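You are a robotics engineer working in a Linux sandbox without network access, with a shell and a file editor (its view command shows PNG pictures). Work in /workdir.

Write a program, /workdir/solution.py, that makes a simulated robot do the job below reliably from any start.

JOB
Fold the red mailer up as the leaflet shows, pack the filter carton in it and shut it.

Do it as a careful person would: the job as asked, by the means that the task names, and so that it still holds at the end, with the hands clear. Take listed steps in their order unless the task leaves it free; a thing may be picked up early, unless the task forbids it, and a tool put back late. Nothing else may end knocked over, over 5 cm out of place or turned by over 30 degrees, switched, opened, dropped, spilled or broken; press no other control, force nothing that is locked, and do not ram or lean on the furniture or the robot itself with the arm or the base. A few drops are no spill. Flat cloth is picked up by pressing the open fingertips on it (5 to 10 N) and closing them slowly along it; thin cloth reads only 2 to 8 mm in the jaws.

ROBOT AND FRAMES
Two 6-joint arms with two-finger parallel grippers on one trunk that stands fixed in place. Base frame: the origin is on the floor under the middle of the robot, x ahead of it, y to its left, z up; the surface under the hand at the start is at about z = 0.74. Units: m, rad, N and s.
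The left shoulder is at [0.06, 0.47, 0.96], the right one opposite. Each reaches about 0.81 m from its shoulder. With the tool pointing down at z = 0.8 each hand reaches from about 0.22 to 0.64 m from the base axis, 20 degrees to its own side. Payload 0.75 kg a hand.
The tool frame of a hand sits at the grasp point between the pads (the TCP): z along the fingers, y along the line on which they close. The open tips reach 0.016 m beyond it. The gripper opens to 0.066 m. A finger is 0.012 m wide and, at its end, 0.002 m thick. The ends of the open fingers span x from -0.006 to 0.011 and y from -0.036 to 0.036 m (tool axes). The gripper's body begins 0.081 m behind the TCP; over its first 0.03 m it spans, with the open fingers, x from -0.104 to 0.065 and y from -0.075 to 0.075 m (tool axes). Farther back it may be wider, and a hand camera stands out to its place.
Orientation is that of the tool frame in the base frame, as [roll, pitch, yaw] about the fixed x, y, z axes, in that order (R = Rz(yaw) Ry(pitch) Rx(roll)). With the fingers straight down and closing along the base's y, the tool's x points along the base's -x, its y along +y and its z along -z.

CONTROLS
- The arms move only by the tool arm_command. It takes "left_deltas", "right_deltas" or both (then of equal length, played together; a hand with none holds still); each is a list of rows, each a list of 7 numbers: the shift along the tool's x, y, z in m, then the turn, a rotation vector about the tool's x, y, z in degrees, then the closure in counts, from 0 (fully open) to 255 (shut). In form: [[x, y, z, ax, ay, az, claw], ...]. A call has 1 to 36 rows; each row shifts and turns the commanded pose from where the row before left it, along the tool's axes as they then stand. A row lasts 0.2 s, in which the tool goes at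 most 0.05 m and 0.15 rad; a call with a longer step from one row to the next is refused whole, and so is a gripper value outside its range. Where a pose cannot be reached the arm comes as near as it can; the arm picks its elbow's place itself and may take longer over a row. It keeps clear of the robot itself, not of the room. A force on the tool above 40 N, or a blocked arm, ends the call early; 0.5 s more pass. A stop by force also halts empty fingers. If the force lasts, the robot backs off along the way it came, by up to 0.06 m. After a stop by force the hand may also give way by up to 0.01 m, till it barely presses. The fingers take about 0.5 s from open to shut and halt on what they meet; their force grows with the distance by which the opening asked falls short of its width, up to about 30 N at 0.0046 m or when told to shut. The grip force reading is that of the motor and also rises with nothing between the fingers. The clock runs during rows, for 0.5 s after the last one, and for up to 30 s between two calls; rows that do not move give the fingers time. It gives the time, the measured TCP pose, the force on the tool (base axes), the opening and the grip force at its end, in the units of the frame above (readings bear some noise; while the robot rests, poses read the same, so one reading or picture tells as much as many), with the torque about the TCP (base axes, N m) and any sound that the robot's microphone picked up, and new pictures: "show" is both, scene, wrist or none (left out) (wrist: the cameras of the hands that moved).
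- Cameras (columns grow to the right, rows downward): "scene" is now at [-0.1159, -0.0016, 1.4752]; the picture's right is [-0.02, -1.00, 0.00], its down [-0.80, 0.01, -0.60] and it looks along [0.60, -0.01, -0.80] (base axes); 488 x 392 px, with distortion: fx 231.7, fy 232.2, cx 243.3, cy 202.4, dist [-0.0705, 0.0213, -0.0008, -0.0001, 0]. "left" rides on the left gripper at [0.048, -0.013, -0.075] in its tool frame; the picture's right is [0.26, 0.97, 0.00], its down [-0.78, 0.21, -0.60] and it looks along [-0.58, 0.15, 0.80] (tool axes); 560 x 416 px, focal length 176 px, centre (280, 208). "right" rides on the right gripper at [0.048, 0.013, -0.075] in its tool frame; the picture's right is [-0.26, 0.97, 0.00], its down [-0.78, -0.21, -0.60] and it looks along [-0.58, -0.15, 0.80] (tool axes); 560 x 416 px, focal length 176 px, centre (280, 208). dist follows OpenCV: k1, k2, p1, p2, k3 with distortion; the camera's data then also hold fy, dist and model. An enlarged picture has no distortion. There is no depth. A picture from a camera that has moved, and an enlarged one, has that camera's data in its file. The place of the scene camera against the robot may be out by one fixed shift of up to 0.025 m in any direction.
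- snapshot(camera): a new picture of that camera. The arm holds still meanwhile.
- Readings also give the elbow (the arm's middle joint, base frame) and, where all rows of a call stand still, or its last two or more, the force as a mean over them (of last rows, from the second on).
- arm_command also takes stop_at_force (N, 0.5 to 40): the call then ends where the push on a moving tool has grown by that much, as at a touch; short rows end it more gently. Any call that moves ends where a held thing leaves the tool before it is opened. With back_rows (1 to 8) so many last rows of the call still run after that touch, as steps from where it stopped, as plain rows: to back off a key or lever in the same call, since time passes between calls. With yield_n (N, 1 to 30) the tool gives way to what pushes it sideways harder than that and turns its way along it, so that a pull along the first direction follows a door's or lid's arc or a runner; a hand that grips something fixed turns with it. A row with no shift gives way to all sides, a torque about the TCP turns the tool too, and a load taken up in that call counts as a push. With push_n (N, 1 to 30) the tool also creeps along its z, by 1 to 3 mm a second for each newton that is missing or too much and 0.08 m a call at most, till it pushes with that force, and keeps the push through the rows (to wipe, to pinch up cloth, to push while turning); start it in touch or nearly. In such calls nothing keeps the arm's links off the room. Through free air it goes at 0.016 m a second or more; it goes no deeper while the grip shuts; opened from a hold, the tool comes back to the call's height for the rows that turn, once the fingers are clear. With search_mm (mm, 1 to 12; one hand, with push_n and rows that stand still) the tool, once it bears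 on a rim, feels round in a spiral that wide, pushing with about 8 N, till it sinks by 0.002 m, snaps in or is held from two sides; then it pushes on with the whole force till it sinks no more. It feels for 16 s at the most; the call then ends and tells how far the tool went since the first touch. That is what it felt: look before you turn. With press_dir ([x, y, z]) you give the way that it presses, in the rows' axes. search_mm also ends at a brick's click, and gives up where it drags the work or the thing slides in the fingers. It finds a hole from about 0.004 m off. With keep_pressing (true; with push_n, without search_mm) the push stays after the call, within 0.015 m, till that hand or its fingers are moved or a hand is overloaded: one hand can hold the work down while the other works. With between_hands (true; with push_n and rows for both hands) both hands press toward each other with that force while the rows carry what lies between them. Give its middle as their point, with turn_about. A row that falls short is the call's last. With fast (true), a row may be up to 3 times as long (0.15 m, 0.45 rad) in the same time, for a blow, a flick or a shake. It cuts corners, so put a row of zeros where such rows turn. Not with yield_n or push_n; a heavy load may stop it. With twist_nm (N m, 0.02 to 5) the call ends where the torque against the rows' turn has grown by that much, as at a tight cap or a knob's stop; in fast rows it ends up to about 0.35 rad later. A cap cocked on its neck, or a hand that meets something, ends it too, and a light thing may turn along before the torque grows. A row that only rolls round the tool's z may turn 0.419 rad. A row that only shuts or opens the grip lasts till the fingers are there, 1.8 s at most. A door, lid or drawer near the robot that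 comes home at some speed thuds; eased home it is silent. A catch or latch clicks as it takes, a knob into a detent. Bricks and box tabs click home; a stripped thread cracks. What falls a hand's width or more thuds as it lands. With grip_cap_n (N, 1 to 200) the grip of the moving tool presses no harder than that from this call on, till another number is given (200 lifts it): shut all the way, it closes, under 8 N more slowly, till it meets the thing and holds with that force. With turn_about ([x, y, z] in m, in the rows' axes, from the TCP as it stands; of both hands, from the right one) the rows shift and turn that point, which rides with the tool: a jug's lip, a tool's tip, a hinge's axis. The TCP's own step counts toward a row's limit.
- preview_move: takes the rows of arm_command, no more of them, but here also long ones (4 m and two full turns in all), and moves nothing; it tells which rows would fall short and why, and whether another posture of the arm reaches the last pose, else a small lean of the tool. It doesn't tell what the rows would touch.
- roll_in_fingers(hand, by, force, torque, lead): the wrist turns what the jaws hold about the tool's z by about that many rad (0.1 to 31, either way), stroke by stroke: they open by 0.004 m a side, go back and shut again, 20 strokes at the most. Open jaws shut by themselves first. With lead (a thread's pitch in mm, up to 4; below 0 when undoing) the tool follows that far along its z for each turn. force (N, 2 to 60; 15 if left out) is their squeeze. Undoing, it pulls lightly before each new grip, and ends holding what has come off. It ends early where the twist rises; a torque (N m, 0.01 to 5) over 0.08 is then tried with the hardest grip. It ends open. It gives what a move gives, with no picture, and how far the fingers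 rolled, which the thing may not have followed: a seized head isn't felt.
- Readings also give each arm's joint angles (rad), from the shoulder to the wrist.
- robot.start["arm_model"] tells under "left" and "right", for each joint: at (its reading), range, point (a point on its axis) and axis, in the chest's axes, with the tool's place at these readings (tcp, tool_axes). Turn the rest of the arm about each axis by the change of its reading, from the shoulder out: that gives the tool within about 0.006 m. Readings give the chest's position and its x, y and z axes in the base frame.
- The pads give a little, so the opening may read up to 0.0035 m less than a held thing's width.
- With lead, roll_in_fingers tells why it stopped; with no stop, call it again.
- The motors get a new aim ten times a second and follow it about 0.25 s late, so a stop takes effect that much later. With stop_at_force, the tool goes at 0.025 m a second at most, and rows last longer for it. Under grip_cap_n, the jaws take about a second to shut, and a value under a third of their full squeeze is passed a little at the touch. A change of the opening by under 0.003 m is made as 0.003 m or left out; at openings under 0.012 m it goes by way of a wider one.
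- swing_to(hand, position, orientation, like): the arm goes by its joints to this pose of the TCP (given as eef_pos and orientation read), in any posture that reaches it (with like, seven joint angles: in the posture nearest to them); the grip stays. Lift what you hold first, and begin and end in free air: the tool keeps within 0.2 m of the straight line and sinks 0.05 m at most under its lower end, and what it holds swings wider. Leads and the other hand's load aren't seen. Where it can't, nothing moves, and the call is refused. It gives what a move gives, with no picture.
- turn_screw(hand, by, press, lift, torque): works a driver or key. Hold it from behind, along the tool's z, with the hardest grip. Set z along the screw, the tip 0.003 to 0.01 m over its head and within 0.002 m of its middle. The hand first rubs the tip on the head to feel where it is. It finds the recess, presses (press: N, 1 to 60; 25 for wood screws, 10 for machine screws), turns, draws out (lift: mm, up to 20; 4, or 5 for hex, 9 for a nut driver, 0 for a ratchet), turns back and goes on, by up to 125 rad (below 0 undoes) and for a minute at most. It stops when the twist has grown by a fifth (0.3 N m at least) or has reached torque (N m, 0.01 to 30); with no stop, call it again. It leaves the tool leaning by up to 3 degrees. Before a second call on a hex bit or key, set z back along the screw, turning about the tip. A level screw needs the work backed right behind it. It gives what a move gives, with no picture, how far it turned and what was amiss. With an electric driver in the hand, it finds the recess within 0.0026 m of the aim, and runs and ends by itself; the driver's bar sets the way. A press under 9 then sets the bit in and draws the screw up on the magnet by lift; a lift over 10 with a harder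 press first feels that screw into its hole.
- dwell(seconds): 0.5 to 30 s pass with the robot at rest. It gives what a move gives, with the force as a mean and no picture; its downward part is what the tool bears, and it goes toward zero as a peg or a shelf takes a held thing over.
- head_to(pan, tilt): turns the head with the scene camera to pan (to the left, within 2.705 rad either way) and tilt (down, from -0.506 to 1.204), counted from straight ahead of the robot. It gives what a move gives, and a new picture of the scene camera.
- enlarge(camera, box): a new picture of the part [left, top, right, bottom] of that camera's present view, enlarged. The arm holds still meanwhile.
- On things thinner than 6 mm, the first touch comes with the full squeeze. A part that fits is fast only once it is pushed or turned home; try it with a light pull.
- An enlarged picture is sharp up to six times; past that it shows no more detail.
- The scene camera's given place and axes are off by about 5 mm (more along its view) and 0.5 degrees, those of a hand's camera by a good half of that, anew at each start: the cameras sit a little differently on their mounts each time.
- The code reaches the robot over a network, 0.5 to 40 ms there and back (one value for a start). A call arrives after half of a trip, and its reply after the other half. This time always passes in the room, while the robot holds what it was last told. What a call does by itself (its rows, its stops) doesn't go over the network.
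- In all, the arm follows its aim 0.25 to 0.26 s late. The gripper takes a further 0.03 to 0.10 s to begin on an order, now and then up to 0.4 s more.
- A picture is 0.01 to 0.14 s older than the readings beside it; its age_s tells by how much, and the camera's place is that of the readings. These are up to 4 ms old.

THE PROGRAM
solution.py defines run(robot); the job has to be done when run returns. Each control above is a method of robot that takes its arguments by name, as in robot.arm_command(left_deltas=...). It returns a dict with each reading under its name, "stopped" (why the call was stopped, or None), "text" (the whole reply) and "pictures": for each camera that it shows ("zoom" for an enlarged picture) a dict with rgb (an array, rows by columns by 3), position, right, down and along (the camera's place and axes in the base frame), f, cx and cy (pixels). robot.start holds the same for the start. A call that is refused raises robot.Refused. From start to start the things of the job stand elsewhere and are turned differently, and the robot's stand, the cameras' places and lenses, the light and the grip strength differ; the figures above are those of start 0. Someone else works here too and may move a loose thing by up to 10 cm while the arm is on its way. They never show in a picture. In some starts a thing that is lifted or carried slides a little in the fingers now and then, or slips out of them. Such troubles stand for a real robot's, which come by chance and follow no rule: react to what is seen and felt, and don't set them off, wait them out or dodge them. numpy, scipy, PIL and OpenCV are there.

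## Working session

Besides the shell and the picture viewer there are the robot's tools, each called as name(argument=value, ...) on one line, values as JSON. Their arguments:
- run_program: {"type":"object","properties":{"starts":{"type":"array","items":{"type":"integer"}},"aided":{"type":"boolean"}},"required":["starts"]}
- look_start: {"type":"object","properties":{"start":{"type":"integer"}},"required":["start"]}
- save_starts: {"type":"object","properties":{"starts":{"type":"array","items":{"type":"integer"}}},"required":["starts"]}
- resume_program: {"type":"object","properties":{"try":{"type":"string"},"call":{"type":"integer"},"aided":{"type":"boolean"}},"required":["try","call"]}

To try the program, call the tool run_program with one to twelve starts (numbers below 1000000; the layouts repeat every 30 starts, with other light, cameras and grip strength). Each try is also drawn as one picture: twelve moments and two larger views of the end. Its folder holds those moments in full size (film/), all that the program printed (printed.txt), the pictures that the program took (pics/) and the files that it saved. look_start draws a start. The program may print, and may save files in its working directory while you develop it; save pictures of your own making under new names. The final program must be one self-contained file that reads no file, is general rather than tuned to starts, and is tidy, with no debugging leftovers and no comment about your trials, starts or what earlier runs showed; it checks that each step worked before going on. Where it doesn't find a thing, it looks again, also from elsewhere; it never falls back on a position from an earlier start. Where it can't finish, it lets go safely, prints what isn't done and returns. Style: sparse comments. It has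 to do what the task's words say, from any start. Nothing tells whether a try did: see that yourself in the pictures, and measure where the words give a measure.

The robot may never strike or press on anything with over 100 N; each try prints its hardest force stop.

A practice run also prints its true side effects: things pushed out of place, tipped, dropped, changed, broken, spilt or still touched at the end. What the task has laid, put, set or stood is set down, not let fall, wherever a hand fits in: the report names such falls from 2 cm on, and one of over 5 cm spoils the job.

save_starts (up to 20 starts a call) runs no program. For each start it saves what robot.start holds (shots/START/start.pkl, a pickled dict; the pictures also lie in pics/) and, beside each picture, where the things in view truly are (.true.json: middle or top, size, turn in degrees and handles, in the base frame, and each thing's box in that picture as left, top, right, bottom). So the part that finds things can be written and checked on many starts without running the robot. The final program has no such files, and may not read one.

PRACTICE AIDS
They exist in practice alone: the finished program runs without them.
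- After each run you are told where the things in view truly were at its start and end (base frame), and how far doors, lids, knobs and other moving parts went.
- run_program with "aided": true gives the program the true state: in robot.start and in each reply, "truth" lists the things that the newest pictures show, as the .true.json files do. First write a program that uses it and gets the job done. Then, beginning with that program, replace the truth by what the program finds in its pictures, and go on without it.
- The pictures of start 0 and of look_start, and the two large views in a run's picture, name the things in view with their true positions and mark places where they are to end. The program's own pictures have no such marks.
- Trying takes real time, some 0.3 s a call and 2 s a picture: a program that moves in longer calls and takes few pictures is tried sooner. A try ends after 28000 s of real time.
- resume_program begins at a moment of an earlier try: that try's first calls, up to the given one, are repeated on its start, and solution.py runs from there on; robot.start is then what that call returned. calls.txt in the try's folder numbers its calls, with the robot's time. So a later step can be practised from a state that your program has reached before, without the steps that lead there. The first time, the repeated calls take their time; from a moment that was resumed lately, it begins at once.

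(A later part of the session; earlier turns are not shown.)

```bash
cd /workdir && cat src/g_hands.py src/h_walls.py
```

```text
# ---------------------------------------------------------------- hands at the mailer

READY = vec(0, 0, 1.5, 0, 1.5, 0)
TURNING_PLACE = vec(380, 25, TABLE)
BLANK_MIDDLE = vec(0, 40, CARD)
DRAG_FORCE = 4.0


def heading(azimuth):
    return vec(cos(azimuth), sin(azimuth), 0)


def leaning(azimuth, lean, camera):
    """The axes of a hand that leans toward one azimuth, with its large camera toward another."""
    back = heading(azimuth) * sin(lean) + EZ * cos(lean)
    tip = about(heading(azimuth + 90), lean)
    return axes(-back, tip @ heading(camera + 90))


def mirrored(pose, side):
    flip = np.diag([side, 1.0, 1.0])
    return Pose(flip @ pose.p, flip @ pose.R @ np.diag([1.0, side, 1.0]))


class Hands(Bench):
    """Moves that are given in the mailer's frame."""

    def at(self, point, R, side=1):
        """A pose at the mailer, given for its right side."""
        return self.mailer @ mirrored(Pose(point, R), side)

    def arm_at(self, side):
        return self.right if side > 0 else self.left

    def planned(self, arm):
        return arm.flange(arm.goal) @ arm.hand

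    def reach(self, poses, gap, back=40.0, up=50.0):
        """Brings hands through free air to their poses."""
        goals = {}
        for arm, pose in poses.items():
            arm.gap = gap
            goals[arm] = arm.joints_for(pose.moved(EZ * up - pose.R[:, 2] * back), READY)
        self.swing(goals)
        self.move({arm: [Way(pose)] for arm, pose in poses.items()}, 90, free=True)

    def press(self, poses, gap, force, **approach):
        """Sets fingertips down and presses."""
        self.reach({arm: pose.moved(EZ * 8) for arm, pose in poses.items()}, gap, **approach)
        self.move({arm: [Way(pose, None, -EZ * force * part) for part in (0, 0.5, 1)] for arm, pose in poses.items()}, 40)

    def leave(self, *arms, back=40.0, up=50.0, gap=None):
        paths = {}
        for arm in arms:
            here = self.planned(arm)
            paths[arm] = [Way(here, gap), Way(here.moved(EZ * 6 - here.R[:, 2] * 6)),
                          Way(here.moved(EZ * up - here.R[:, 2] * back))]
        self.move(paths, 120, free=True)

    def drag(self, goal):
        """One stroke with fingertips on the flat blank. It is turned only where it has room all round."""
        pivot = self.mailer(BLANK_MIDDLE)
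        angle = wrap(goal.yaw - self.mailer.yaw)
        shift = ((TURNING_PLACE if abs(angle) > 20 else goal(BLANK_MIDDLE)) - pivot) * (1, 1, 0)
        if abs(angle) > 3 and np.linalg.norm(shift) < 35:
            angle /= np.ceil(abs(angle) / 62)
            angle += np.clip(angle, -14, 14)
            spots = {arm: pivot - arm.sign * 84 * heading(90 - angle / 2) for arm in self.arms}
        else:
            angle, shift = 0.0, shift + 5 * unit(shift)
            spots = {self.right if pivot[1] + shift[1] / 2 < 0 else self.left: pivot}
        poses = {arm: Pose(spot, leaning(-90 * arm.sign, 20, 0)) for arm, spot in spots.items()}
        self.press(poses, 0, DRAG_FORCE, back=0, up=60)
        paths = {arm: [] for arm in poses}
        for arm, pose in poses.items():
            for part in np.linspace(0, 1, 7)[1:]:
                now, then = (pivot + p * shift + about(EZ, p * angle) @ (pose.p - pivot) for p in (part, part - 0.01))
                paths[arm].append(Way(Pose(now, pose.R), None, DRAG_FORCE * (0.55 * unit(now - then) - EZ)))
        self.move(paths, 80)
        self.leave(*poses, back=0, up=60)

    def steer(self, goal):
        """Slides the mailer to a pose, holding it by its upright front wall."""
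        arm, wall = self.right, self.angles["front"]
        grip = Pose(placed(self.angles)["front"]((40, -HALF_Y - 34, 0)), leaning(-90, (90 - wall) / 2, 0))
        self.reach({arm: self.mailer @ grip}, 40, back=50, up=0)
        self.move({arm: [Way(self.mailer @ grip, 0)]}, grip_cap_n=15)
        self.note("gripped", arm)
        self.move({arm: [Way(self.mailer.toward(goal, part) @ grip) for part in np.linspace(0, 1, 7)[1:]]}, 90, free=True)
        self.note("steered", arm)
        last = goal @ grip
        self.move({arm: [Way(last, 30), Way(last), Way(last), Way(last.moved(-last.R[:, 2] * 60))]},
                  free=True, grip_cap_n=200)


# ---------------------------------------------------------------- folding

def sprung(peak):
    """The angle by which a crease springs back."""
    return min(peak, 4.6 + 0.46 * peak, 68.0)


class Folder(Hands):
    def pry(self, arm, crease, azimuth, length, grip, camera, top=39):
        """Bends a flat flap up a little: one finger stands behind its crease, the other clamps its edge."""
        out, crease = heading(azimuth), vec(*crease, 0)

        def pose(point, tilt, across):
            return self.at(point - across * (out * cos(tilt) + EZ * sin(tilt)), leaning(azimuth, -tilt, camera))

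        def outer(distance, z, tilt):
            return pose(crease + out * distance + EZ * z, tilt, gap / 2)

        gap, down = min(64.0, length + 9), -EZ * (grip + 2)
        self.reach({arm: outer(length + 6, 10, -8)}, gap)
        self.move({arm: [Way(outer(length + 6, 1, -8)), Way(outer(length + 6, 1, -8), None, -2 * EZ),
                         Way(outer(length - 1, 1, -8), None, self.mailer.R @ (-2 * out - 2 * EZ)),
                         Way(outer(length - 1, 1, -2.4), None, down)]}, 25)
        self.move({arm: [Way(outer(length - 1, 1, -2.4), 0, down)]}, 20, grip_cap_n=grip)
        self.note("clamped", arm)
        pivot = crease - out * 3 + EZ * (CARD + 1)
        path = [Way(pose(pivot, angle - 3, -length / 2 - 2), 0, down) for angle in np.linspace(3, top, 14)]
        self.move({arm: path}, 40)
        self.note("pried", arm)
        held = arm.width > length - 7
        last = path[-1].pose
        loose = last.moved(EZ * 3)
        self.move({arm: [Way(last, 0), Way(loose, length + 5), Way(loose), Way(loose),
                         Way(loose.moved(-last.R[:, 2] * 25 + self.mailer.R @ out * 3))]}, 60)
        self.move({arm: [Way(Pose(last.p + EZ * 70, path[0].pose.R))]}, 120, free=True, grip_cap_n=200)
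        return held

    def arc(self, side, x, angle, R, radius=46.0, force=0.06):
        """Closed fingers behind the front (-1) or the back wall (1) as it stands at an angle."""
        out = EY * side
        along, normal = out * cos(angle) + EZ * sin(angle), out * sin(angle) - EZ * cos(angle)
        slope = np.degrees(np.arctan2(-R[2, 2], -side * R[1, 2])) + 22
        face = along if angle > slope else out * cos(slope) + EZ * sin(slope)
        corner = vec(x, side * HALF_Y, CARD / 2) + along * WALL - face * (WALL - radius) + normal * CARD / 2
        tip = corner + 2 * R[:, 1] * np.sign(R[:, 1] @ normal) + abs(R[:, 0] @ normal) * 4 * normal
        return Way(self.at(tip, R), 0, self.mailer.R @ normal * -force * sprung(angle) * 46 / radius)

    def fold_front(self, peak):
        self.press({self.left: self.at((-35, 25, CARD + 2), leaning(90, 30, 90))}, 60, 14)
        R = leaning(-85, 35, 0)
        self.reach({self.right: self.at((-35, -116, 4), R)}, 0)
        self.move({self.right: [Way(self.at((-35, -102, 3), R))]}, 40)
        self.note("under", self.right)
        self.move({self.right: [self.arc(-1, -35, angle, R) for angle in np.linspace(15, 135, 18)]}, 60)
        self.move({self.right: [self.arc(-1, -35, angle, R) for angle in np.linspace(138, peak, 5)]}, 30)
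        self.note("front", self.right)
        self.take(self.robot.dwell(seconds=10))
        self.note("dwell", self.right)
        self.move({self.right: [self.arc(-1, -35, angle, R, force=0) for angle in np.linspace(peak, 65, 8)]}, 90)
        self.note("released", self.right)
        self.leave(self.left, self.right)

    def fold_back(self, peak):
        self.press({self.right: self.at((131, -15, CARD + 1), leaning(-12, 36, -90))}, 0, 18)
        self.note("holds", self.right)

        def way(x, y, z, lean):
            return Way(self.at((x, y, z), leaning(90, lean, 0)))

        self.reach({self.left: way(-20, 262, 5, 45).pose}, 0)
        self.move({self.left: [way(-20, 246, 3, 45)]}, 40)
        self.note("under", self.left)
        for path in ([way(-20, 240, 28, 55), way(-20, 222, 40, 63)], [way(-15, 190, 48, 66)], [way(-10, 160, 58, 72)],
                     [way(0, 130, 68, 78)], [way(10, 100, 68, 78)], [way(20, 80, 62, 72)]):
            self.move({self.left: path}, 60)
            self.note("lid", self.left)

        def arc(angle, force=0.06):
            return self.arc(1, 30, angle, leaning(90, np.interp(angle, (70, 150), (68, 48)), 0), 64, force)

        for part in np.array_split(np.linspace(80, 140, 9), 3) + [[a] for a in np.arange(145, peak + 1, 5)]:
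            self.move({self.left: [arc(angle) for angle in part]}, 50)
            self.note("back %d" % part[-1], self.left)
        self.move({self.left: [arc(angle, 0) for angle in np.linspace(peak, 70, 8)]}, 90)
        self.note("released", self.left)
        self.leave(self.left, self.right, back=70, up=20)
```

```bash
cd /workdir && cat dev/x2.py dev/xlib.py dev/devlib.py x.sh build.py dev/dry.py dev/off.py
```

```text
def experiment(b):
    L, R = b.left, b.right
    bring(b, on_table(372, -50, 0))
    log(b.pry(R, (-45, -51.5), -90, 53, 22, 0)); b.park(R); look(b, 'pried'); sync(b); b.angles['front'] = 14
    b.fold_front(153); b.park(R); look(b, 'front done'); sync(b); b.angles['front'] = 84
    log(b.pry(L, (-20, 204.3), 90, 46.5, 20, 0)); b.park(L); look(b, 'pried'); sync(b)
    bring(b, on_table(358, -25, -30)); checkpoint(b, 'front')
    b.fold_back(155); b.angles['back'] = 82; b.park(L, R); look(b, 'back done'); sync(b); checkpoint(b, 'back')
    bring(b, on_table(385, 20, -90)); checkpoint(b, 'C')
def look(b, tag, P=(0, 30, 30), r=230):
    v = b.zoom(b.mailer(P), r); tr(b, tag); return v
def ang(b, k): return b.robot.truth[true_name(k)]['now']
def sync(b):
    """take the mailer's pose from the truth (shifted into my frame)"""
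    t = true_pose(b)
    if not hasattr(b, 'shift'): b.shift = b.mailer @ t.inv()
    b.mailer = b.shift @ t; b.angles = true_angles(b)
DRY = False
def note(b, tag, arm=None):
    if DRY: return
    m = b.robot.truth['red mailer']; txt = ''
    if arm:
        g = b.planned(arm); B = b.mailer.inv()
        txt = f"{arm.name[0]} {B(arm.pose.p)} err{B.R @ (arm.pose.p - g.p)} F{B.R @ vec(*b.reply[arm.name + '_force'])} w{arm.width:.1f}"
    t = b.mailer.inv() @ b.shift @ true_pose(b); now = true_angles(b); old = getattr(b, 'noted', {}); b.noted = {**now, **{k: v for k, v in old.items() if abs(now[k] - v) < 1}}
    log(f"[{b.robot.n}] {tag} {txt} | d{t.p[:2]} {t.yaw:.0f} z{m['centre'][2]*1000-740:.0f} t{m['tilt']}", ' '.join(f"{short(k)}={v:.0f}" for k, v in now.items() if abs(v - old.get(k, 0)) >= 1))
Rig.note = note
def bring(b, goal):
    go = b.steer if b.angles.get('front', 0) > 50 else b.drag
    if DRY: go(goal); b.mailer = goal; b.park(*b.arms); return
    for k in range(6):
        if abs(wrap(goal.yaw - b.mailer.yaw)) < 5 and np.linalg.norm(goal.p - b.mailer.p) < 12: break
        go(goal); look(b, 'stroke'); sync(b)
    b.park(*b.arms)


# ---- dev only
import pickle, base64, zlib, time, traceback
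np.set_printoptions(precision=1, suppress=True, linewidth=200)
_LOG = open('log.txt', 'w')
def log(*a): print(*a, file=_LOG, flush=True)
class Spy:
    def __init__(s, robot, n=0):
        s.robot, s.start, s.n, s.Refused, s.truth, s.hist = robot, robot.start, n, robot.Refused, {}, []
        s.fresh = set(); s.note(robot.start)
    def note(s, r):
        if 'truth' in r:
            s.fresh = {t['name'] for t in r['truth']}
            s.truth.update({t['name']: t for t in r['truth']})
    def __getattr__(s, name):
        def call(**kw):
            r = getattr(s.robot, name)(**kw); s.n += 1; s.note(r)
            for k in r:
                if 'sound' in k or 'hear' in k or 'micro' in k: log('   SOUND', s.n, k, r[k])
            if r.get('stopped'): log('   STOPPED', s.n, r['stopped'])
            return r
        return call
def true_name(k):
    if isinstance(k, str): return 'red mailer ' + {'front': 'front wall', 'back': 'back wall', 'lid': 'lid', 'tuck': 'tuck flap'}[k]
    return 'red mailer ' + ('left ' if k[1] < 0 else 'right ') + {'outer': 'outer wall', 'top': 'wall top', 'inner': 'inner wall', 'wing': 'lid wing'}.get(k[0], k[0])
def short(k): return k if isinstance(k, str) else ('L' if k[1] < 0 else 'R') + k[0].replace('front ', 'f').replace('back ', 'b')
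def true_angles(b):
    return {k: b.robot.truth[true_name(k)]['now'] for k in PANELS if k != 'floor' and true_name(k) in b.robot.truth}
def true_pose(b):
    m = b.robot.truth['red mailer']; return on_table(1000 * m['centre'][0], 1000 * m['centre'][1], m['yaw'])
def tr(b, tag=''):
    m = b.robot.truth.get('red mailer')
    if m: log(f'[{b.robot.n}] {tag} | box', np.array(m['centre']) * 1000, m['yaw'], m['tilt'], '' if 'red mailer' in b.robot.fresh else '(old)',
        ' '.join(f"{short(k)}={v:.0f}{'' if true_name(k) in b.robot.fresh else '?'}" for k, v in true_angles(b).items() if abs(v) > 1))
def where(b, arm, tag=''):
    g = arm.flange(arm.goal) @ arm.hand; B = b.mailer.inv()
    log(f'[{b.robot.n}] {tag} {arm.name} at', B(arm.pose.p), 'err', B.R @ (arm.pose.p - g.p), 'F', b.reply[arm.name + '_force'], 'w %.1f' % arm.width)
def checkpoint(b, name):
    r, rep = b.robot, b.reply; b.robot = None; b.reply = {k: v for k, v in rep.items() if k not in ('pictures', 'truth')}
    keep = {k: getattr(b.scene, k) for k in ('rgb', 'red')}; b.scene.rgb = None; b.scene.red = np.zeros(keep['red'].shape, bool)
    def plain(o):
        if isinstance(o, Arm): return ('@armref', o.name)
        if isinstance(o, Pose): return ('@pose', o.p, o.R)
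        if isinstance(o, View): return ('@view', plain(o.__dict__))
        if isinstance(o, dict): return {k: plain(v) for k, v in o.items()}
        if isinstance(o, (list, tuple)) and type(o) in (list, tuple): return type(o)(plain(v) for v in o)
        return o
    st = (plain(b.__dict__), {a.name: plain(a.__dict__) for a in b.arms}, r.n, r.truth)
    open(f'ck_{name}.pkl', 'wb').write(zlib.compress(pickle.dumps(st)))
    b.robot, b.reply = r, rep; b.scene.__dict__.update(keep); log(f'== checkpoint {name} at call {r.n}, t={rep.get("time_s")}')
def restore(cls, robot):
    d, arms, n, truth = pickle.loads(zlib.decompress(base64.b64decode(STATE)))
    spy = Spy(robot, n); spy.truth = {**truth, **spy.truth}
    b = cls.__new__(cls); A = {k: Arm.__new__(Arm) for k in arms}
    def live(o):
        if isinstance(o, tuple) and o and isinstance(o[0], str) and o[0][:1] == '@':
            if o[0] == '@armref': return A[o[1]]
            if o[0] == '@pose': return Pose(o[1], o[2])
            v = View.__new__(View); v.__dict__.update(live(o[1])); return v
        if isinstance(o, dict): return {k: live(v) for k, v in o.items()}
        if type(o) in (list, tuple): return type(o)(live(v) for v in o)
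        return o
    for k in arms: A[k].__dict__.update(live(arms[k]))
    b.__dict__.update(live(d)); b.robot = spy
    return b
def run(robot):
    t0 = time.time(); cls = globals().get('Job', Folder)
    b = restore(cls, robot) if STATE else cls(Spy(robot))
    try: experiment(b)
    except Exception: log(traceback.format_exc()[-1200:]); print('EXC')
    log('done: calls', b.robot.n, 'real %.0f' % (time.time() - t0))
#!/bin/bash
# x.sh dev/xN.py [ck]
cd /workdir; cat dev/xlib.py $1 > /tmp/x.py; python3 build.py /tmp/x.py $2
import sys,glob,base64,zlib,pickle
src=''.join(open(f).read() for f in sorted(glob.glob('/workdir/src/*.py')))
if len(sys.argv)>1:
    src+=open('/workdir/dev/devlib.py').read()+open(sys.argv[1]).read()
    raw=open(sys.argv[2],'rb').read() if len(sys.argv)>2 else b''
    src+='\nSTATE=%r\n'%base64.b64encode(raw).decode()
    if raw: print('resume at call',pickle.loads(zlib.decompress(raw))[2])
compile(src,'solution.py','exec'); open('/workdir/solution.py','w').write(src)
import sys
exec(open('/workdir/dev/off.py').read())
from scipy.spatial import cKDTree
exec(open('/workdir/'+sys.argv[1]).read())
def boxpts(x,y,z,step=9):
    g=np.stack(np.meshgrid(*[np.linspace(a,b,max(2,int((b-a)/step)+1)) for a,b in (x,y,z)]),-1).reshape(-1,3); return g
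BODY=np.concatenate([boxpts((-25,25),(-75,75),(-111,-81)),boxpts((-104,-25),(-21,21),(-140,-81)),boxpts((30,65),(-25,25),(-100,-65)),boxpts((-25,25),(-30,30),(-215,-111),15)])-TIP.p
def fingers(gap):
    out=[]
    for d in np.r_[0:30:3,30:98:7]:
        e=min(d,70); x0,x1=-1.3-0.31*e,8.4+0.2*e; t=2+0.4*e
        for s in (-1,1):
            for x in np.linspace(x0,x1,4):
                for y in (0,t/2,t): out.append((x,s*(gap/2+y),16-d))
    return np.array(out)-TIP.p
def cloud(arm,q=None,gap=None):
    q=arm.goal if q is None else q; P=arm.flange(q)@arm.hand
    _,pts,_=arm.chain(q+arm.offsets); e,w=arm.stand(pts[2]),arm.stand(pts[3])
    fore=np.linspace(w,e,12); fore=np.concatenate([fore+d for d in np.r_[np.eye(3),-np.eye(3)]*25])
    return P(fingers(arm.gap if gap is None else gap)), np.concatenate([P(BODY),fore])
def card_dist(b,pts,angles):
    best=(1e9,None); L=b.mailer.inv()(pts)
    for name,fr in placed(angles).items():
        l=fr.inv()(L); poly=np.array(PANELS[name].corners,np.float32)
        lo,hi=poly.min(0),poly.max(0)
        near=np.linalg.norm(np.c_[np.maximum(0,np.maximum(lo-l[:,:2],l[:,:2]-hi)),l[:,2]],axis=1)
        for i in np.argsort(near)[:25]:
            d=np.hypot(max(0,-cv2.pointPolygonTest(poly,(float(l[i,0]),float(l[i,1])),True)),l[i,2])-CARD/2
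            if d<best[0]: best=(d,name)
    return best
b=load(sys.argv[2]); cls=type(b)
log=lambda *a: print(*a); tr=where=lambda *a,**k: None; look=lambda *a,**k: None; sync=lambda *a: None; checkpoint=lambda *a: None; ang=lambda *a: 0
import inspect
def play(self,steps,free,lead=False,**o):
    n=len(next(iter(steps.values()))); hh=1e9; txt=''; st={a:dict(m=9,dq=0,z=1e9,x=1e9,c=(1e9,None),f=(1e9,None)) for a in steps}
    for k in range(n):
        for a,p in steps.items():
            s=st[a]; s['m']=min(s['m'],a.margin(p[k][0]),abs(p[k][0][4])-0.15); s['dq']=max(s['dq'],np.abs(p[k][0]-a.goal).max())
            a.goal=a.q=p[k][0]; a.gap=p[k][1]; a.push=p[k][2]; a.width=max(a.gap,52)
        if k%2==0 or k==n-1:
            C={a:cloud(a) for a in self.arms}
            hh=min(hh,cKDTree(np.concatenate(C[self.left])).query(np.concatenate(C[self.right]))[0].min())
            for a in steps:
                s=st[a]; body=C[a][1]; s['z']=min(s['z'],body[:,2].min()-TABLE); low=np.concatenate(C[a]); low=low[low[:,2]<TABLE+60]
                if len(low): s['x']=min(s['x'],low[:,0].min())
                s['c']=min(s['c'],card_dist(self,body,self.angles),key=lambda v:v[0]); s['f']=min(s['f'],card_dist(self,C[a][0],self.angles),key=lambda v:v[0])
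    who='/'.join(f.function for f in inspect.stack()[2:4][::-1])
    for a,s in st.items():
        txt+=f" | {a.name[0]} m={s['m']:.2f}{'!!' if s['m']<.12 else ''} dq={s['dq']:.2f}{'!!' if s['dq']>.35 else ''} z={s['z']:.0f} x={min(s['x'],999):.0f} body={s['c'][0]:.0f}{short(s['c'][1])} fing={s['f'][0]:.0f}{short(s['f'][1])} q={np.round(a.goal[3:],1)}"
    if len(sys.argv)<4 or '!!' in txt or hh<15: print(f"{who[-22:]:22} n={n} hh={hh:.0f}{txt}")
    self.reply={'left_gripper_force':0,'right_gripper_force':0}
cls.play=play; b.robot.__dict__['dwell']=lambda **k: None; cls.take=lambda s,r: r; DRY=True
experiment(b)
import sys,glob,pickle,zlib,base64,os
src=''.join(open(f).read() for f in sorted(glob.glob('/workdir/src/*.py')))
os.chdir('/tmp')
exec(src); exec(open('/workdir/dev/devlib.py').read()); exec(open('/workdir/dev/xlib.py').read())
class Dummy:
    start={}; Refused=Exception
def load(path):
    global STATE
    STATE=base64.b64encode(open('/workdir/'+path,'rb').read()).decode()
    return restore(globals().get('Job',Folder),Dummy())
```

```bash
cd /workdir && cat src/d_vision.py src/e_bench.py; ls start0 start0/pics pics | head -40
```

```text
# ---------------------------------------------------------------- pictures

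class View:
    """A picture without distortion, and the camera that took it."""

    def __init__(self, picture, pose=None):
        self.rgb = cv2.GaussianBlur(picture["rgb"].astype(np.float32), (0, 0), 0.7)
        self.red = self.rgb[..., 0] - 1.25 * self.rgb[..., 1]
        self.f, self.centre = picture["f"], vec(picture["cx"], picture["cy"]) - 0.5
        R = Rotation.from_matrix(np.column_stack([picture[k] for k in ("right", "down", "along")])).as_matrix()
        self.told = Pose(1000 * vec(*picture["position"]), R)
        self.pose = pose or self.told

    def pixels(self, local):
        return self.centre + self.f * local[..., :2] / np.maximum(local[..., 2:], 1.0)

    def project(self, points):
        return self.pixels(self.pose.inv()(points))

    @staticmethod
    def sample(image, uv):
        return ndimage.map_coordinates(image, [uv[..., 1], uv[..., 0]], order=1, cval=np.nan)

    def from_above(self, xs, ys, z):
        grid = np.stack([*np.meshgrid(xs, ys), np.full((len(ys), len(xs)), z)], -1)
        uv = self.project(grid).astype(np.float32)
        return cv2.remap(self.rgb, uv[..., 0], uv[..., 1], cv2.INTER_LINEAR)

    def steps(self, image, uv, normals, reach):
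        """How much an image falls at each half pixel along the normals, and how bright it is to either side."""
        line = uv[:, None] + np.arange(-reach - 3, reach + 3.1, 0.5)[:, None] * normals[:, None]
        values, light = self.sample(image, line), np.nan_to_num(self.sample(self.rgb[..., 0], line))
        return np.nan_to_num(values[:, 5:-7] - values[:, 7:-5]), light[:, :-12], light[:, 12:]

    def card_edges(self, uv, normals, reach):
        fall, inside, outside = self.steps(self.red, uv, normals, reach)
        return fall * (outside > 0.7 * inside)  # a black finger in front of the card makes no edge

    def finger_edges(self, uv, normals, reach):
        return self.steps(-self.rgb[..., 0], uv, normals, reach)[0]


def outward_normals(uv):
    along = uv[:, 1] - uv[:, 0]
    normals = np.c_[along[:, 1], -along[:, 0]]
    normals /= np.maximum(np.linalg.norm(normals, axis=1, keepdims=True), 1e-9)
    return normals * np.where(((uv[:, 2] - uv[:, 0]) * normals).sum(1) < 0, -1, 1)[:, None]


def strongest(profiles, reach):
    """The offset in pixels and the height of each profile's peak."""
    i, k = np.arange(len(profiles)), np.clip(profiles.argmax(1), 1, profiles.shape[1] - 2)
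    a, b, c = profiles[i, k - 1], profiles[i, k], profiles[i, k + 1]
    return 0.5 * (k + np.clip(0.5 * (a - c) / np.minimum(a - 2 * b + c, -1e-6), -1, 1)) - reach, b


Fit = namedtuple("Fit", "x hits information")


def fit_edges(view, edges, model, spread, reaches, start=None):
    """Finds the x for which model(x), rim points in the camera's frame, lies on the picture's edges."""
    spread = np.asarray(spread, float)
    x = np.zeros(len(spread)) if start is None else np.array(start, float)
    for reach in reaches:
        local = model(x)
        uv = view.pixels(local)
        normals = outward_normals(uv)
        offset, height = strongest(edges(uv[:, 0], normals, reach), reach)
        seen = (height > max(4.0, 0.25 * np.percentile(height, 90))) & (local[:, 0, 2] > 20)
        J = np.stack([((view.pixels(model(x + d)[:, 0]) - uv[:, 0]) * normals).sum(1) / d.sum()
                      for d in np.diag(spread * 1e-3)], 1)
        step, scale = np.zeros(len(x)), max(reach / 6, 0.5)
        for _ in range(8):
            weight = seen / (1 + ((offset - J @ step) / scale) ** 2) / scale**2
            information = J.T @ (J * weight[:, None])
            step = np.linalg.solve(information + np.diag(spread**-2), J.T @ (weight * offset) - x / spread**2)
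        x = x + step
    return Fit(x, seen & (np.abs(offset - J @ step) < 1.0), information)


def wood_or_red(rgb):
    """1 for red card, -1 for the bench and other bright things, 0 for what is dark or unseen."""
    r, g = rgb[..., 0], rgb[..., 1]
    red = (r > 1.75 * g) & (r > 30)
    bright = ~red & (r > 0.7 * np.median(r[red])) if red.any() else ~red
    return red.astype(np.float32) - bright


def shadow(angles, pose, eye, origin, cell, size):
    """The mailer's outline as it is seen from the eye against the bench."""
    mask = np.zeros((size, size), np.uint8)
    for name, frame in placed(angles).items():
        corners = (pose @ frame)(np.c_[PANELS[name].corners, np.zeros(len(PANELS[name].corners))])
        flat = eye + (corners - eye) * ((TABLE - eye[2]) / (corners[:, 2:] - eye[2]))
        cv2.fillPoly(mask, [np.round(((flat[:, :2] - origin) / cell + size // 2) * 8).astype(np.int32)], 1, shift=3)
    return mask


def search_mailer(view, angles, around, yaws, reach):
    """The pose on the bench at which the mailer's outline covers the red best, and how well."""
    cell, size = 3.0, 201
    half = size // 2 + int(reach / cell)
    ticks = np.arange(-half, half + 1) * cell
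    ground = wood_or_red(view.from_above(around[0] + ticks, around[1] + ticks, TABLE))
    best = (-np.inf, None)
    for yaw in yaws:
        mask = shadow(angles, on_table(*around[:2], yaw), view.pose.p, around[:2], cell, size)
        border = cv2.dilate(mask, np.ones((9, 9), np.uint8)) - mask
        scores = cv2.matchTemplate(ground, mask.astype(np.float32) - border, cv2.TM_CCORR)
        _, score, _, at = cv2.minMaxLoc(scores)
        shift = (vec(*at) - int(reach / cell)) * cell
        best = max(best, (score / mask.sum(), on_table(*(around[:2] + shift), yaw)), key=lambda b: b[0])
    return best


def camera_from_blank(view, mailer, spread, reaches):
    """The camera's pose from the outline of the flat blank."""
    local = (view.pose.inv() @ mailer)(FLAT_RIM)
    fit = fit_edges(view, view.card_edges, lambda x: small_pose(x).inv()(local), spread, reaches)
    return view.pose @ small_pose(fit.x), fit


def blank_from_camera(view, mailer, reaches):
    def model(x):
        return (view.pose.inv() @ mailer @ Pose((x[0], x[1], 0), about(EZ, x[2])))(FLAT_RIM)

    fit = fit_edges(view, view.card_edges, model, (20, 20, 10), reaches)
    return mailer @ Pose((*fit.x[:2], 0), about(EZ, fit.x[2])), fit


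def fit_arm(arm, shots, mailer, mount):
    """Fits the arm's stand, its joint offsets and its camera's mount to pictures of the flat blank."""
    spread = np.r_[[15] * 3, np.radians([0.7] * 3), np.radians([1, 1, 1, 3, 3, 3]), [5] * 3, np.radians([1] * 3)]
    floor = np.diag(np.r_[[0.3] * 3, np.radians([0.06] * 3)] ** 2)

    def adopt(x):
        arm.stand = Pose(mailer.p) @ small_pose(x[:6]) @ Pose(-mailer.p)
        arm.offsets, arm.lens = x[6:12], mount @ small_pose(x[12:])

    def misses(x):
        adopt(x)
        return np.concatenate([w @ ((arm.flange(q) @ arm.lens).inv() @ seen).twist() for q, seen, w in found]
                              + [x / spread])

    x, found = np.zeros(18), []
    wide, narrow = (30, 30, 20, 20, 12, 8, 5, 3, 3), (12, 8, 5, 3, 3)
    for reaches in (wide, wide, narrow):
        adopt(x)
        found = []
        for q, view in shots:
            view.pose = arm.flange(q) @ arm.lens
            seen, fit = camera_from_blank(view, mailer, np.r_[[15] * 3, np.radians([5] * 3)], reaches)
            if fit.hits.sum() > 100:
                cover = 4 * np.linalg.inv(fit.information + 1e-6 * np.eye(6)) + floor
                found.append((q, seen, np.linalg.cholesky(np.linalg.inv(cover)).T))
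        if len(found) < 3:
            return False
        x = least_squares(misses, x, x_scale=spread, loss="soft_l1", max_nfev=25).x
    left_over = np.linalg.norm(misses(x)[:-18].reshape(-1, 6), axis=1)
    arm.quality = np.round(left_over, 1)
    return np.sum(left_over < 7) >= 6


def fit_fingers(arm, views, mount):
    """Finds the fingertips against the hand's camera."""
    view = views[0]
    view.rgb = np.median([v.rgb for v in views], axis=0)
    local, points = mount.inv(), finger_rim()
    fit = fit_edges(view, view.finger_edges, lambda x: local(points + x), [4] * 3, (12, 12, 8, 5, 3, 3))
    arm.hand = arm.lens @ local @ Pose(fit.x) @ TIP
    return fit.hits.mean() > 0.7


# ---------------------------------------------------------------- finding things

class Bench(Rig):
    """The robot with what it knows of its own errors and of the things in front of it."""

    def __init__(self, robot):
        super().__init__(robot)
        self.eye, self.mailer, self.angles = None, None, {}
        self.scene = None

    def park(self, *arms, gap=None, **options):
        """Takes hands, which must be clear of the mailer, to their own sides."""
        paths = {}
        for arm in arms:
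            arm.gap = arm.gap if gap is None else gap
            here = arm.flange(arm.goal) @ arm.hand
            up = here.moved(EZ * max(0.0, TABLE + 190 - here.p[2]))
            if arm.margin(arm.joints_for(up, arm.goal)) > 0.05:
                paths[arm] = [Way(up)]
        if paths:
            self.move(paths, 180, free=True)
        goals = {arm: arm.joints_for(Pose((300, -arm.sign * 300, TABLE + 220), DOWN), vec(0, 0, 1.5, 0, 1.5, 0))
                 for arm in arms}
        self.swing(goals, **options)

    def zoom(self, centre, radius):
        """An enlarged picture of the scene camera round a point."""
        local = (self.eye or self.scene.told).inv()(centre)
        u, v = self.scene.pixels(local)
        rows, columns = self.scene.red.shape
        half = np.clip(self.scene.f * radius / local[2], rows / 12, rows / 2) * vec(columns / rows, 1)
        middle = np.clip((u, v), half, vec(columns, rows) - half)
        box = [int(round(e)) for e in (*(middle - half), *(middle + half))]
        return View(self.robot.enlarge(camera="scene", box=box)["pictures"]["zoom"], self.eye)

    def find_blank(self):
        """Finds the flat blank and sets the scene camera right by it."""
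        for pan, tilt in ((0.0, 0.98), (0.3, 0.9), (-0.3, 0.9)):
            self.scene = View(self.take(self.robot.head_to(pan=pan, tilt=tilt))["pictures"]["scene"])
            self.eye = None
            middle = vec(400, 0, TABLE)
            score, pose = search_mailer(self.zoom(middle, 380), {}, middle, np.arange(-180, 180, 4), 280)
            if score < 0.6:
                continue
            view = self.zoom(pose((0, 50, 0)), 220)
            pose, _ = blank_from_camera(view, pose, (16, 12, 8, 6))
            eye, fit = camera_from_blank(view, pose, np.r_[[25] * 3, np.radians([1.5] * 3)], (10, 8, 5, 3, 3, 3))
            if fit.hits.mean() > 0.55:
                self.eye, self.mailer = eye, pose
                return
        raise Failure("the flat mailer was not found")

    def blank_has_moved(self):
        view = self.zoom(self.mailer((0, 50, 0)), 220)
        pose, fit = blank_from_camera(view, self.mailer, (5, 3, 3))
        return fit.hits.mean() < 0.4 or np.abs(pose(FLAT_RIM[:, 0]) - self.mailer(FLAT_RIM[:, 0])).max() > 1.0

    def calibrate(self, arm):
        """Looks at the blank from several postures to learn where the fingertips truly are."""
        target = self.mailer((0, 30, 0))
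        home = np.degrees(np.arctan2(*(arm.shoulder - target)[1::-1]))
        shots = []
        for side, lean, distance, roll in ((0, 20, 150, 1.6), (45, 35, 130, 1.0), (55, 15, 110, 0.3),
                                           (10, 5, 120, -0.6), (-10, 30, 140, -1.5), (-55, 20, 110, -0.9),
                                           (-50, 40, 150, 0.0), (-20, 45, 160, 0.9), (0, 25, 100, 0.1)):
            for ease in (0, 8, 16):
                heading = home - arm.sign * side
                back = vec(sin(lean + ease) * cos(heading), sin(lean + ease) * sin(heading), cos(lean + ease))
                q = arm.joints_for(Pose(target + distance * back, axes(-back, EY)), vec(0, 0, 1.5, 0, 1.5, 0))
                q[5] = roll
                if arm.margin(q) > 0.12:
                    reply = self.swing({arm: q}, show="wrist")
                    view = View(reply["pictures"][arm.name])
                    mount = arm.tcp.inv() @ view.told
                    shots.append((arm.q, view))
                    break
        self.park(arm)
        return fit_arm(arm, shots, self.mailer, mount) and fit_fingers(arm, [view for _, view in shots], mount)

    def get_bearings(self):
        self.park(*self.arms, gap=OPEN)
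        self.find_blank()
        for arm in self.arms:
            for _ in range(3):
                good = self.calibrate(arm)
                if self.blank_has_moved():
                    self.refind_blank()
                elif good:
                    break
            else:
                raise Failure(f"the {arm.name} hand could not be measured against the mailer")

    def refind_blank(self):
        middle = self.mailer.p
        score, pose = search_mailer(self.zoom(middle, 380), {}, middle, np.arange(-180, 180, 4), 200)
        self.mailer, fit = blank_from_camera(self.zoom(pose((0, 50, 0)), 220), pose, (16, 12, 8, 5, 3, 3))
        if fit.hits.mean() < 0.4:
            raise Failure("the flat mailer was lost from sight")
pics:
m.png
rect.png

start0:
pics

start0/pics:
000_left.json
000_left.png
000_right.json
000_right.png
000_scene.json
000_scene.png
```

View /workdir/start0/pics/000_scene.png

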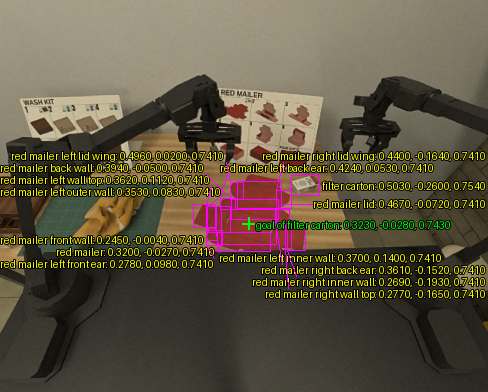

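```bash
cd /workdir && sed -i 's/on_table(358, -25, -30)/on_table(345, -35, -32)/' dev/x2.py && python3 dev/dry.py dev/x2.py runs/021_start19/ck_flat.pkl 2>&1 | cut -c1-230 | tail -62
```

```text
experiment/pry         n=6 hh=211 | r m=0.32 dq=0.15 z=98 x=316 body=95back fing=33floor q=[-0.   1.   0.9]
True
experiment/park        n=3 hh=272 | r m=0.80 dq=0.10 z=205 x=999 body=202Lfear fing=121front q=[-0.   1.3  0.9]
experiment/park        n=5 hh=309 | r m=0.89 dq=0.11 z=282 x=999 body=279Lfear fing=199front q=[-0.   1.3  0.6]
press/reach            n=13 hh=239 | l m=0.41 dq=0.11 z=128 x=999 body=125lid fing=92floor q=[0.5 0.6 2.1]
press/reach            n=5 hh=244 | l m=0.27 dq=0.05 z=43 x=279 body=40lid fing=8floor q=[0.7 0.4 1.9]
fold_front/press       n=3 hh=258 | l m=0.26 dq=0.02 z=35 x=277 body=32lid fing=-0floor q=[0.7 0.4 1.9]
fold_front/reach       n=9 hh=150 | r m=0.55 dq=0.11 z=122 x=999 body=161front fing=79front q=[ 1.   0.7 -0.3]
fold_front/reach       n=5 hh=123 | r m=0.42 dq=0.07 z=39 x=279 body=80front fing=12front q=[ 1.3  0.6 -0.6]
experiment/fold_front  n=2 hh=109 | r m=0.41 dq=0.02 z=38 x=279 body=71front fing=-1front q=[ 1.3  0.6 -0.6]
experiment/fold_front  n=18 hh=47 | r m=0.40 dq=0.04 z=41 x=303 body=64front fing=-1front q=[ 1.   0.5 -0.2]
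experiment/fold_front  n=5 hh=34 | r m=0.39 dq=0.02 z=60 x=323 body=50front fing=21floor q=[ 1.   0.5 -0.2]
experiment/fold_front  n=8 hh=34 | r m=0.39 dq=0.05 z=60 x=323 body=50front fing=21floor q=[ 1.1  0.6 -0.3]
fold_front/leave       n=6 hh=98 | l m=0.26 dq=0.05 z=35 x=277 body=32lid fing=-0floor q=[0.5 0.5 2.1] | r m=0.43 dq=0.06 z=76 x=327 body=88front fing=30front q=[ 0.8  0.7 -0.1]
experiment/park        n=2 hh=129 | r m=0.65 dq=0.11 z=192 x=999 body=204front fing=140front q=[0.7 0.9 0.2]
experiment/park        n=6 hh=149 | r m=0.80 dq=0.12 z=238 x=999 body=249front fing=177front q=[-0.   1.3  0.6]
pry/reach              n=13 hh=250 | l m=0.42 dq=0.11 z=124 x=999 body=121lid fing=83back q=[0.1 0.8 0.6]
pry/reach              n=5 hh=365 | l m=0.42 dq=0.05 z=91 x=337 body=89tuck fing=9tuck q=[0.2 0.6 0.6]
experiment/pry         n=8 hh=376 | l m=0.40 dq=0.06 z=82 x=335 body=79tuck fing=-1tuck q=[0.  0.6 0.7]
experiment/pry         n=1 hh=376 | l m=0.49 dq=0.00 z=82 x=336 body=79tuck fing=-1tuck q=[0.  0.6 0.7]
experiment/pry         n=14 hh=270 | l m=0.37 dq=0.06 z=53 x=330 body=50back fing=1tuck q=[-0.4  1.4  1.1]
experiment/pry         n=6 hh=249 | l m=0.37 dq=0.03 z=53 x=330 body=50back fing=3lid q=[-0.3  1.5  1.1]
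experiment/pry         n=6 hh=259 | l m=0.48 dq=0.11 z=96 x=341 body=93back fing=33lid q=[-0.   0.9  0.8]
True
experiment/park        n=3 hh=322 | l m=0.87 dq=0.10 z=203 x=999 body=201tuck fing=120tuck q=[-0.   1.2  0.8]
experiment/park        n=4 hh=356 | l m=0.96 dq=0.11 z=283 x=999 body=281tuck fing=200tuck q=[-0.   1.2  0.6]
steer/reach            n=7 hh=290 | r m=0.56 dq=0.11 z=165 x=999 body=111front fing=35front q=[0.  1.1 0.7]
steer/reach            n=3 hh=295 | r m=0.47 dq=0.04 z=115 x=402 body=61front fing=18front q=[0.  1.  0.7]
bring/steer            n=1 hh=309 | r m=0.47 dq=0.00 z=115 x=402 body=61front fing=-1front q=[0.  1.  0.7]
bring/steer            n=6 hh=302 | r m=0.50 dq=0.12 z=115 x=335 body=59front fing=-1front q=[-0.   0.9  1.4]
bring/steer            n=6 hh=279 | r m=0.60 dq=0.05 z=115 x=327 body=59front fing=3front q=[-0.   1.   1.4]
bring/park             n=3 hh=264 | l m=0.96 dq=0.00 z=301 x=999 body=317Lwing fing=237Lwing q=[-0.   1.2  0.6] | r m=0.76 dq=0.09 z=206 x=999 body=152front fing=72front q=[-0.   1.3  1.4]
bring/park             n=7 hh=289 | l m=0.96 dq=0.00 z=301 x=999 body=317Lwing fing=237Lwing q=[-0.   1.2  0.6] | r m=0.91 dq=0.12 z=279 x=999 body=226front fing=145front q=[-0.   1.3  0.6]
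press/reach            n=16 hh=378 | r m=0.33 dq=0.12 z=126 x=999 body=142Rinner fing=66Rfear q=[0.6 1.5 2.5]
press/reach            n=5 hh=389 | r m=0.21 dq=0.04 z=44 x=442 body=61Rinner fing=7Router q=[0.6 1.3 2.4]
fold_back/press        n=3 hh=402 | r m=0.20 dq=0.02 z=36 x=442 body=55Rinner fing=-1Router q=[0.6 1.3 2.4]
fold_back/reach        n=11 hh=308 | l m=0.45 dq=0.11 z=99 x=999 body=166tuck fing=89tuck q=[ 0.7  1.4 -0.7]
fold_back/reach        n=5 hh=288 | l m=0.31 dq=0.03 z=21 x=447 body=90tuck fing=10tuck q=[ 0.8  1.2 -0.7]
experiment/fold_back   n=3 hh=274 | l m=0.31 dq=0.01 z=19 x=438 body=77tuck fing=-1tuck q=[ 0.8  1.2 -0.7]
experiment/fold_back   n=5 hh=260 | l m=0.26 dq=0.05 z=17 x=438 body=75tuck fing=7tuck q=[ 1.   1.4 -0.8]
experiment/fold_back   n=3 hh=233 | l m=0.26 dq=0.02 z=18 x=425 body=59tuck fing=38tuck q=[ 1.1  1.4 -0.8]
experiment/fold_back   n=3 hh=209 | l m=0.23 dq=0.04 z=17 x=414 body=28tuck fing=47lid q=[ 1.2  1.5 -0.8]
experiment/fold_back   n=3 hh=183 | l m=0.19 dq=0.04 z=15 x=412 body=12tuck fing=50tuck q=[ 1.3  1.5 -0.8]
experiment/fold_back   n=3 hh=160 | l m=0.17 dq=0.02 z=15 x=417 body=12tuck fing=51lid q=[ 1.4  1.5 -0.8]
experiment/fold_back   n=2 hh=136 | l m=0.18 dq=0.05 z=18 x=402 body=15lid fing=52lid q=[ 1.3  1.4 -0.7]
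experiment/fold_back   n=4 hh=98 | l m=0.20 dq=0.05 z=27 x=413 body=25lid fing=57lid q=[ 1.2  1.2 -0.6]
experiment/fold_back   n=3 hh=72 | l m=0.24 dq=0.03 z=46 x=379 body=44lid fing=53floor q=[ 1.1  1.1 -0.5]
experiment/fold_back   n=3 hh=47 | l m=0.24 dq=0.04 z=49 x=367 body=46lid fing=41floor q=[ 1.   1.1 -0.4]
experiment/fold_back   n=1 hh=43 | l m=0.23 dq=0.02 z=47 x=365 body=44lid fing=36floor q=[ 1.   1.1 -0.3]
experiment/fold_back   n=1 hh=38 | l m=0.22 dq=0.02 z=45 x=363 body=42lid fing=32floor q=[ 1.   1.  -0.3]
experiment/fold_back   n=1 hh=34 | l m=0.21 dq=0.01 z=40 x=362 body=38lid fing=27floor q=[ 1.   1.  -0.3]
experiment/fold_back   n=8 hh=34 | l m=0.18 dq=0.06 z=26 x=362 body=23lid fing=27floor q=[ 1.2  1.3 -0.6]
fold_back/leave        n=6 hh=127 | l m=0.18 dq=0.03 z=26 x=406 body=23lid fing=55back q=[ 1.2  1.4 -0.6] | r m=0.20 dq=0.05 z=36 x=442 body=55Rinner fing=-1Router q=[0.6 1.5 2.4]
experiment/park        n=4 hh=206 | l m=0.32 dq=0.04 z=93 x=999 body=126tuck fing=59tuck q=[ 1.2  1.5 -0.4] | r m=0.32 dq=0.07 z=140 x=999 body=109Rwing fing=83Rfear q=[0.6 1.8 2.6]
experiment/park        n=17 hh=213 | l m=0.49 dq=0.07 z=167 x=999 body=132tuck fing=59tuck q=[-0.   1.2  0.6] | r m=0.44 dq=0.12 z=232 x=999 body=164tuck fing=123Rwing q=[-0.   1.3  0.6]
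steer/reach            n=7 hh=282 | r m=0.70 dq=0.12 z=165 x=999 body=63tuck fing=35front q=[-0.   1.   1.4]
steer/reach            n=3 hh=288 | r m=0.60 dq=0.04 z=115 x=324 body=54lid fing=18front q=[-0.   0.9  1.4]
bring/steer            n=1 hh=302 | r m=0.60 dq=0.00 z=115 x=335 body=54lid fing=-1front q=[-0.   0.9  1.4]
bring/steer            n=12 hh=229 | r m=0.42 dq=0.10 z=115 x=317 body=-1lid fing=-1front q=[-0.1  1.1  2.6]
bring/steer            n=6 hh=212 | r m=0.42 dq=0.05 z=115 x=302 body=-1lid fing=23lid q=[-0.1  1.2  2.6]
bring/park             n=3 hh=184 | l m=0.96 dq=0.00 z=301 x=999 body=229tuck fing=232Lwing q=[-0.   1.2  0.6] | r m=0.45 dq=0.09 z=206 x=999 body=72tuck fing=72front q=[-0.1  1.5  2.6]
bring/park             n=17 hh=198 | l m=0.96 dq=0.00 z=301 x=999 body=229tuck fing=232Lwing q=[-0.   1.2  0.6] | r m=0.57 dq=0.12 z=275 x=999 body=114tuck fing=105tuck q=[-0.   1.3  0.6]
```

```bash
cd /workdir && ./x.sh dev/x2.py runs/021_start19/ck_flat.pkl
```

```text
resume at call 75
```

resume_program(try="021_start19", call=75, aided=true)

```text
start 19: the program ran to its end; ended at 145 s after 12 calls; force stops 1, the hardest at 40 N; side effects: none; picture: runs/026_start19/film.png
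truly, at the start (base frame, m): red mailer middle [0.371, -0.014, 0.741], turned -3.0 degrees; filter carton middle [0.377, -0.326, 0.754], turned 134.0 degrees; red mailer inside top [0.372, -0.01, 0.743], turned -3.0 degrees; red mailer back wall middle [0.375, 0.065, 0.741], turned to -0.0 degrees (shut 90.0, open 0.0); red mailer lid middle [0.379, 0.141, 0.741], turned to -0.0 degrees (shut 90.0, open 0.0); red mailer left back ear middle [0.268, 0.068, 0.741], turned to 0.0 degrees (shut 90.0, open 0.0); red mailer left lid wing middle [0.283, 0.146, 0.741], turned to 0.0 degrees (shut 90.0, open 0.0); red mailer left outer wall middle [0.257, -0.008, 0.741], turned to -0.0 degrees (shut 90.0, open 0.0); red mailer right back ear middle [0.482, 0.058, 0.741], turned to 0.0 degrees (shut 90.0, open 0.0); red mailer right lid wing middle [0.475, 0.137, 0.741], turned to 0.0 degrees (shut 90.0, open 0.0); red mailer tuck flap middle [0.383, 0.213, 0.741], turned to -0.0 degrees (shut 90.0, open 0.0); red mailer left wall top middle [0.227, -0.006, 0.741], turned to -0.0 degrees (shut 90.0, open 0.0); red mailer right outer wall middle [0.486, -0.019, 0.741], turned to -0.0 degrees (shut 90.0, open 0.0); red mailer front wall middle [0.368, -0.091, 0.741], turned to 0.0 degrees (shut 90.0, open 0.0); red mailer left inner wall middle [0.198, -0.005, 0.741], turned to -0.0 degrees (shut 90.0, open 0.0); red mailer left front ear middle [0.26, -0.085, 0.741], turned to -0.0 degrees (shut 90.0, open 0.0)
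truly, at the end (base frame, m): red mailer middle [0.37, -0.035, 0.742], turned -3.0 degrees; filter carton middle [0.377, -0.326, 0.754], turned 134.0 degrees; red mailer inside top [0.37, -0.031, 0.743], turned -3.0 degrees; red mailer front wall middle [0.366, -0.112, 0.742], turned to 0.3 degrees (shut 90.0, open 0.0); red mailer left front ear middle [0.259, -0.105, 0.742], turned to 0.1 degrees (shut 90.0, open 0.0); red mailer left outer wall middle [0.255, -0.028, 0.742], turned to 0.4 degrees (shut 90.0, open 0.0); red mailer left wall top middle [0.226, -0.026, 0.742], turned to -0.0 degrees (shut 90.0, open 0.0); red mailer right front ear middle [0.473, -0.117, 0.742], turned to 0.3 degrees (shut 90.0, open 0.0); red mailer left inner wall middle [0.197, -0.025, 0.742], turned to 0.0 degrees (shut 90.0, open 0.0); red mailer back wall middle [0.375, 0.043, 0.742], turned to -0.0 degrees (shut 90.0, open 0.0); red mailer left back ear middle [0.268, 0.048, 0.742], turned to 0.6 degrees (shut 90.0, open 0.0); red mailer right outer wall middle [0.485, -0.041, 0.742], turned to 0.0 degrees (shut 90.0, open 0.0); red mailer right wall top middle [0.515, -0.043, 0.742], turned to -0.0 degrees (shut 90.0, open 0.0); red mailer right back ear middle [0.482, 0.035, 0.742], turned to 0.5 degrees (shut 90.0, open 0.0); red mailer right inner wall middle [0.544, -0.045, 0.742], turned to 0.0 degrees (shut 90.0, open 0.0); red mailer lid middle [0.379, 0.12, 0.742], turned to -0.0 degrees (shut 90.0, open 0.0)
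truly, parts that move: red mailer back wall turns from 90 (shut) to 0 (open) degrees: -0 at the start, -0 to -0 on the way, -0 at the end; red mailer lid turns from 90 (shut) to 0 (open) degrees: -0 at the start, -0 to -0 on the way, -0 at the end; red mailer left back ear turns from 90 (shut) to 0 (open) degrees: 0 at the start, 0 to 0.6 on the way, 0.6 at the end; red mailer left lid wing turns from 90 (shut) to 0 (open) degrees: 0 at the start, 0 to 0.6 on the way, 0.6 at the end; red mailer left outer wall turns from 90 (shut) to 0 (open) degrees: -0 at the start, -0 to 0.4 on the way, 0.4 at the end; red mailer right back ear turns from 90 (shut) to 0 (open) degrees: 0 at the start, 0 to 0.5 on the way, 0.5 at the end; red mailer right lid wing turns from 90 (shut) to 0 (open) degrees: 0 at the start, 0 to 0.5 on the way, 0.5 at the end; red mailer tuck flap turns from 90 (shut) to 0 (open) degrees: -0 at the start, -0 to 0.1 on the way, 0.1 at the end
EXC
```

```bash
cd /workdir && cat $(ls -d runs/* | tail -1)/log.txt; cat runs/026_start19/calls.txt | tail -14 | cut -c1-250
```

```text
[81] stroke | box [370. -36. 742.] -3.0 0  
   STOPPED 87 stopped in row 1 (right hand): the force on the tool passed its limit at 40 N (the readings are from after the stop); the commanded pose is now the measured one
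Traceback (most recent call last):
  File "solution.py", line 954, in run
    try: experiment(b)
         ~~~~~~~~~~^^^
  File "solution.py", line 985, in experiment
    log(b.pry(R, (-45, -51.5), -90, 53, 22, 0)); b.park(R); look(b, 'pried'); sync(b); b.angles['front'] = 14
        ~~~~~^^^^^^^^^^^^^^^^^^^^^^^^^^^^^^^^^
  File "solution.py", line 822, in pry
    self.move({arm: [Way(outer(length - 1, 1, -2.4), 0, down)]}, 20, grip_cap_n=grip)
    ~~~~~~~~~^^^^^^^^^^^^^^^^^^^^^^^^^^^^^^^^^^^^^^^^^^^^^^^^^^^^^^^^^^^^^^^^^^^^^^^^
  File "solution.py", line 257, in move
    return self.play(steps, free, lead=speed < 100, **options)
           ~~~~~~~~~^^^^^^^^^^^^^^^^^^^^^^^^^^^^^^^^^^^^^^^^^^
  File "solution.py", line 293, in play
    self.send(rows, options)
    ~~~~~~~~~^^^^^^^^^^^^^^^
  File "solution.py", line 323, in send
    raise Stopped(reply["stopped"] or short[0])
<run_path>.Stopped: stopped in row 1 (right hand): the force on the tool passed its limit at 40 N (the readings are from after the stop); the commanded pose is now the measured one

done: calls 87 real 20
74 126.1 s arm_command
75 126.2 s enlarge
76 128.3 s arm_command
77 129.9 s arm_command
78 131.2 s arm_command
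79 133.0 s arm_command
80 134.5 s arm_command
81 134.6 s enlarge
82 135.9 s arm_command
83 138.1 s arm_command
84 139.9 s arm_command
85 141.6 s arm_command
86 143.8 s arm_command
87 144.5 s arm_command
```

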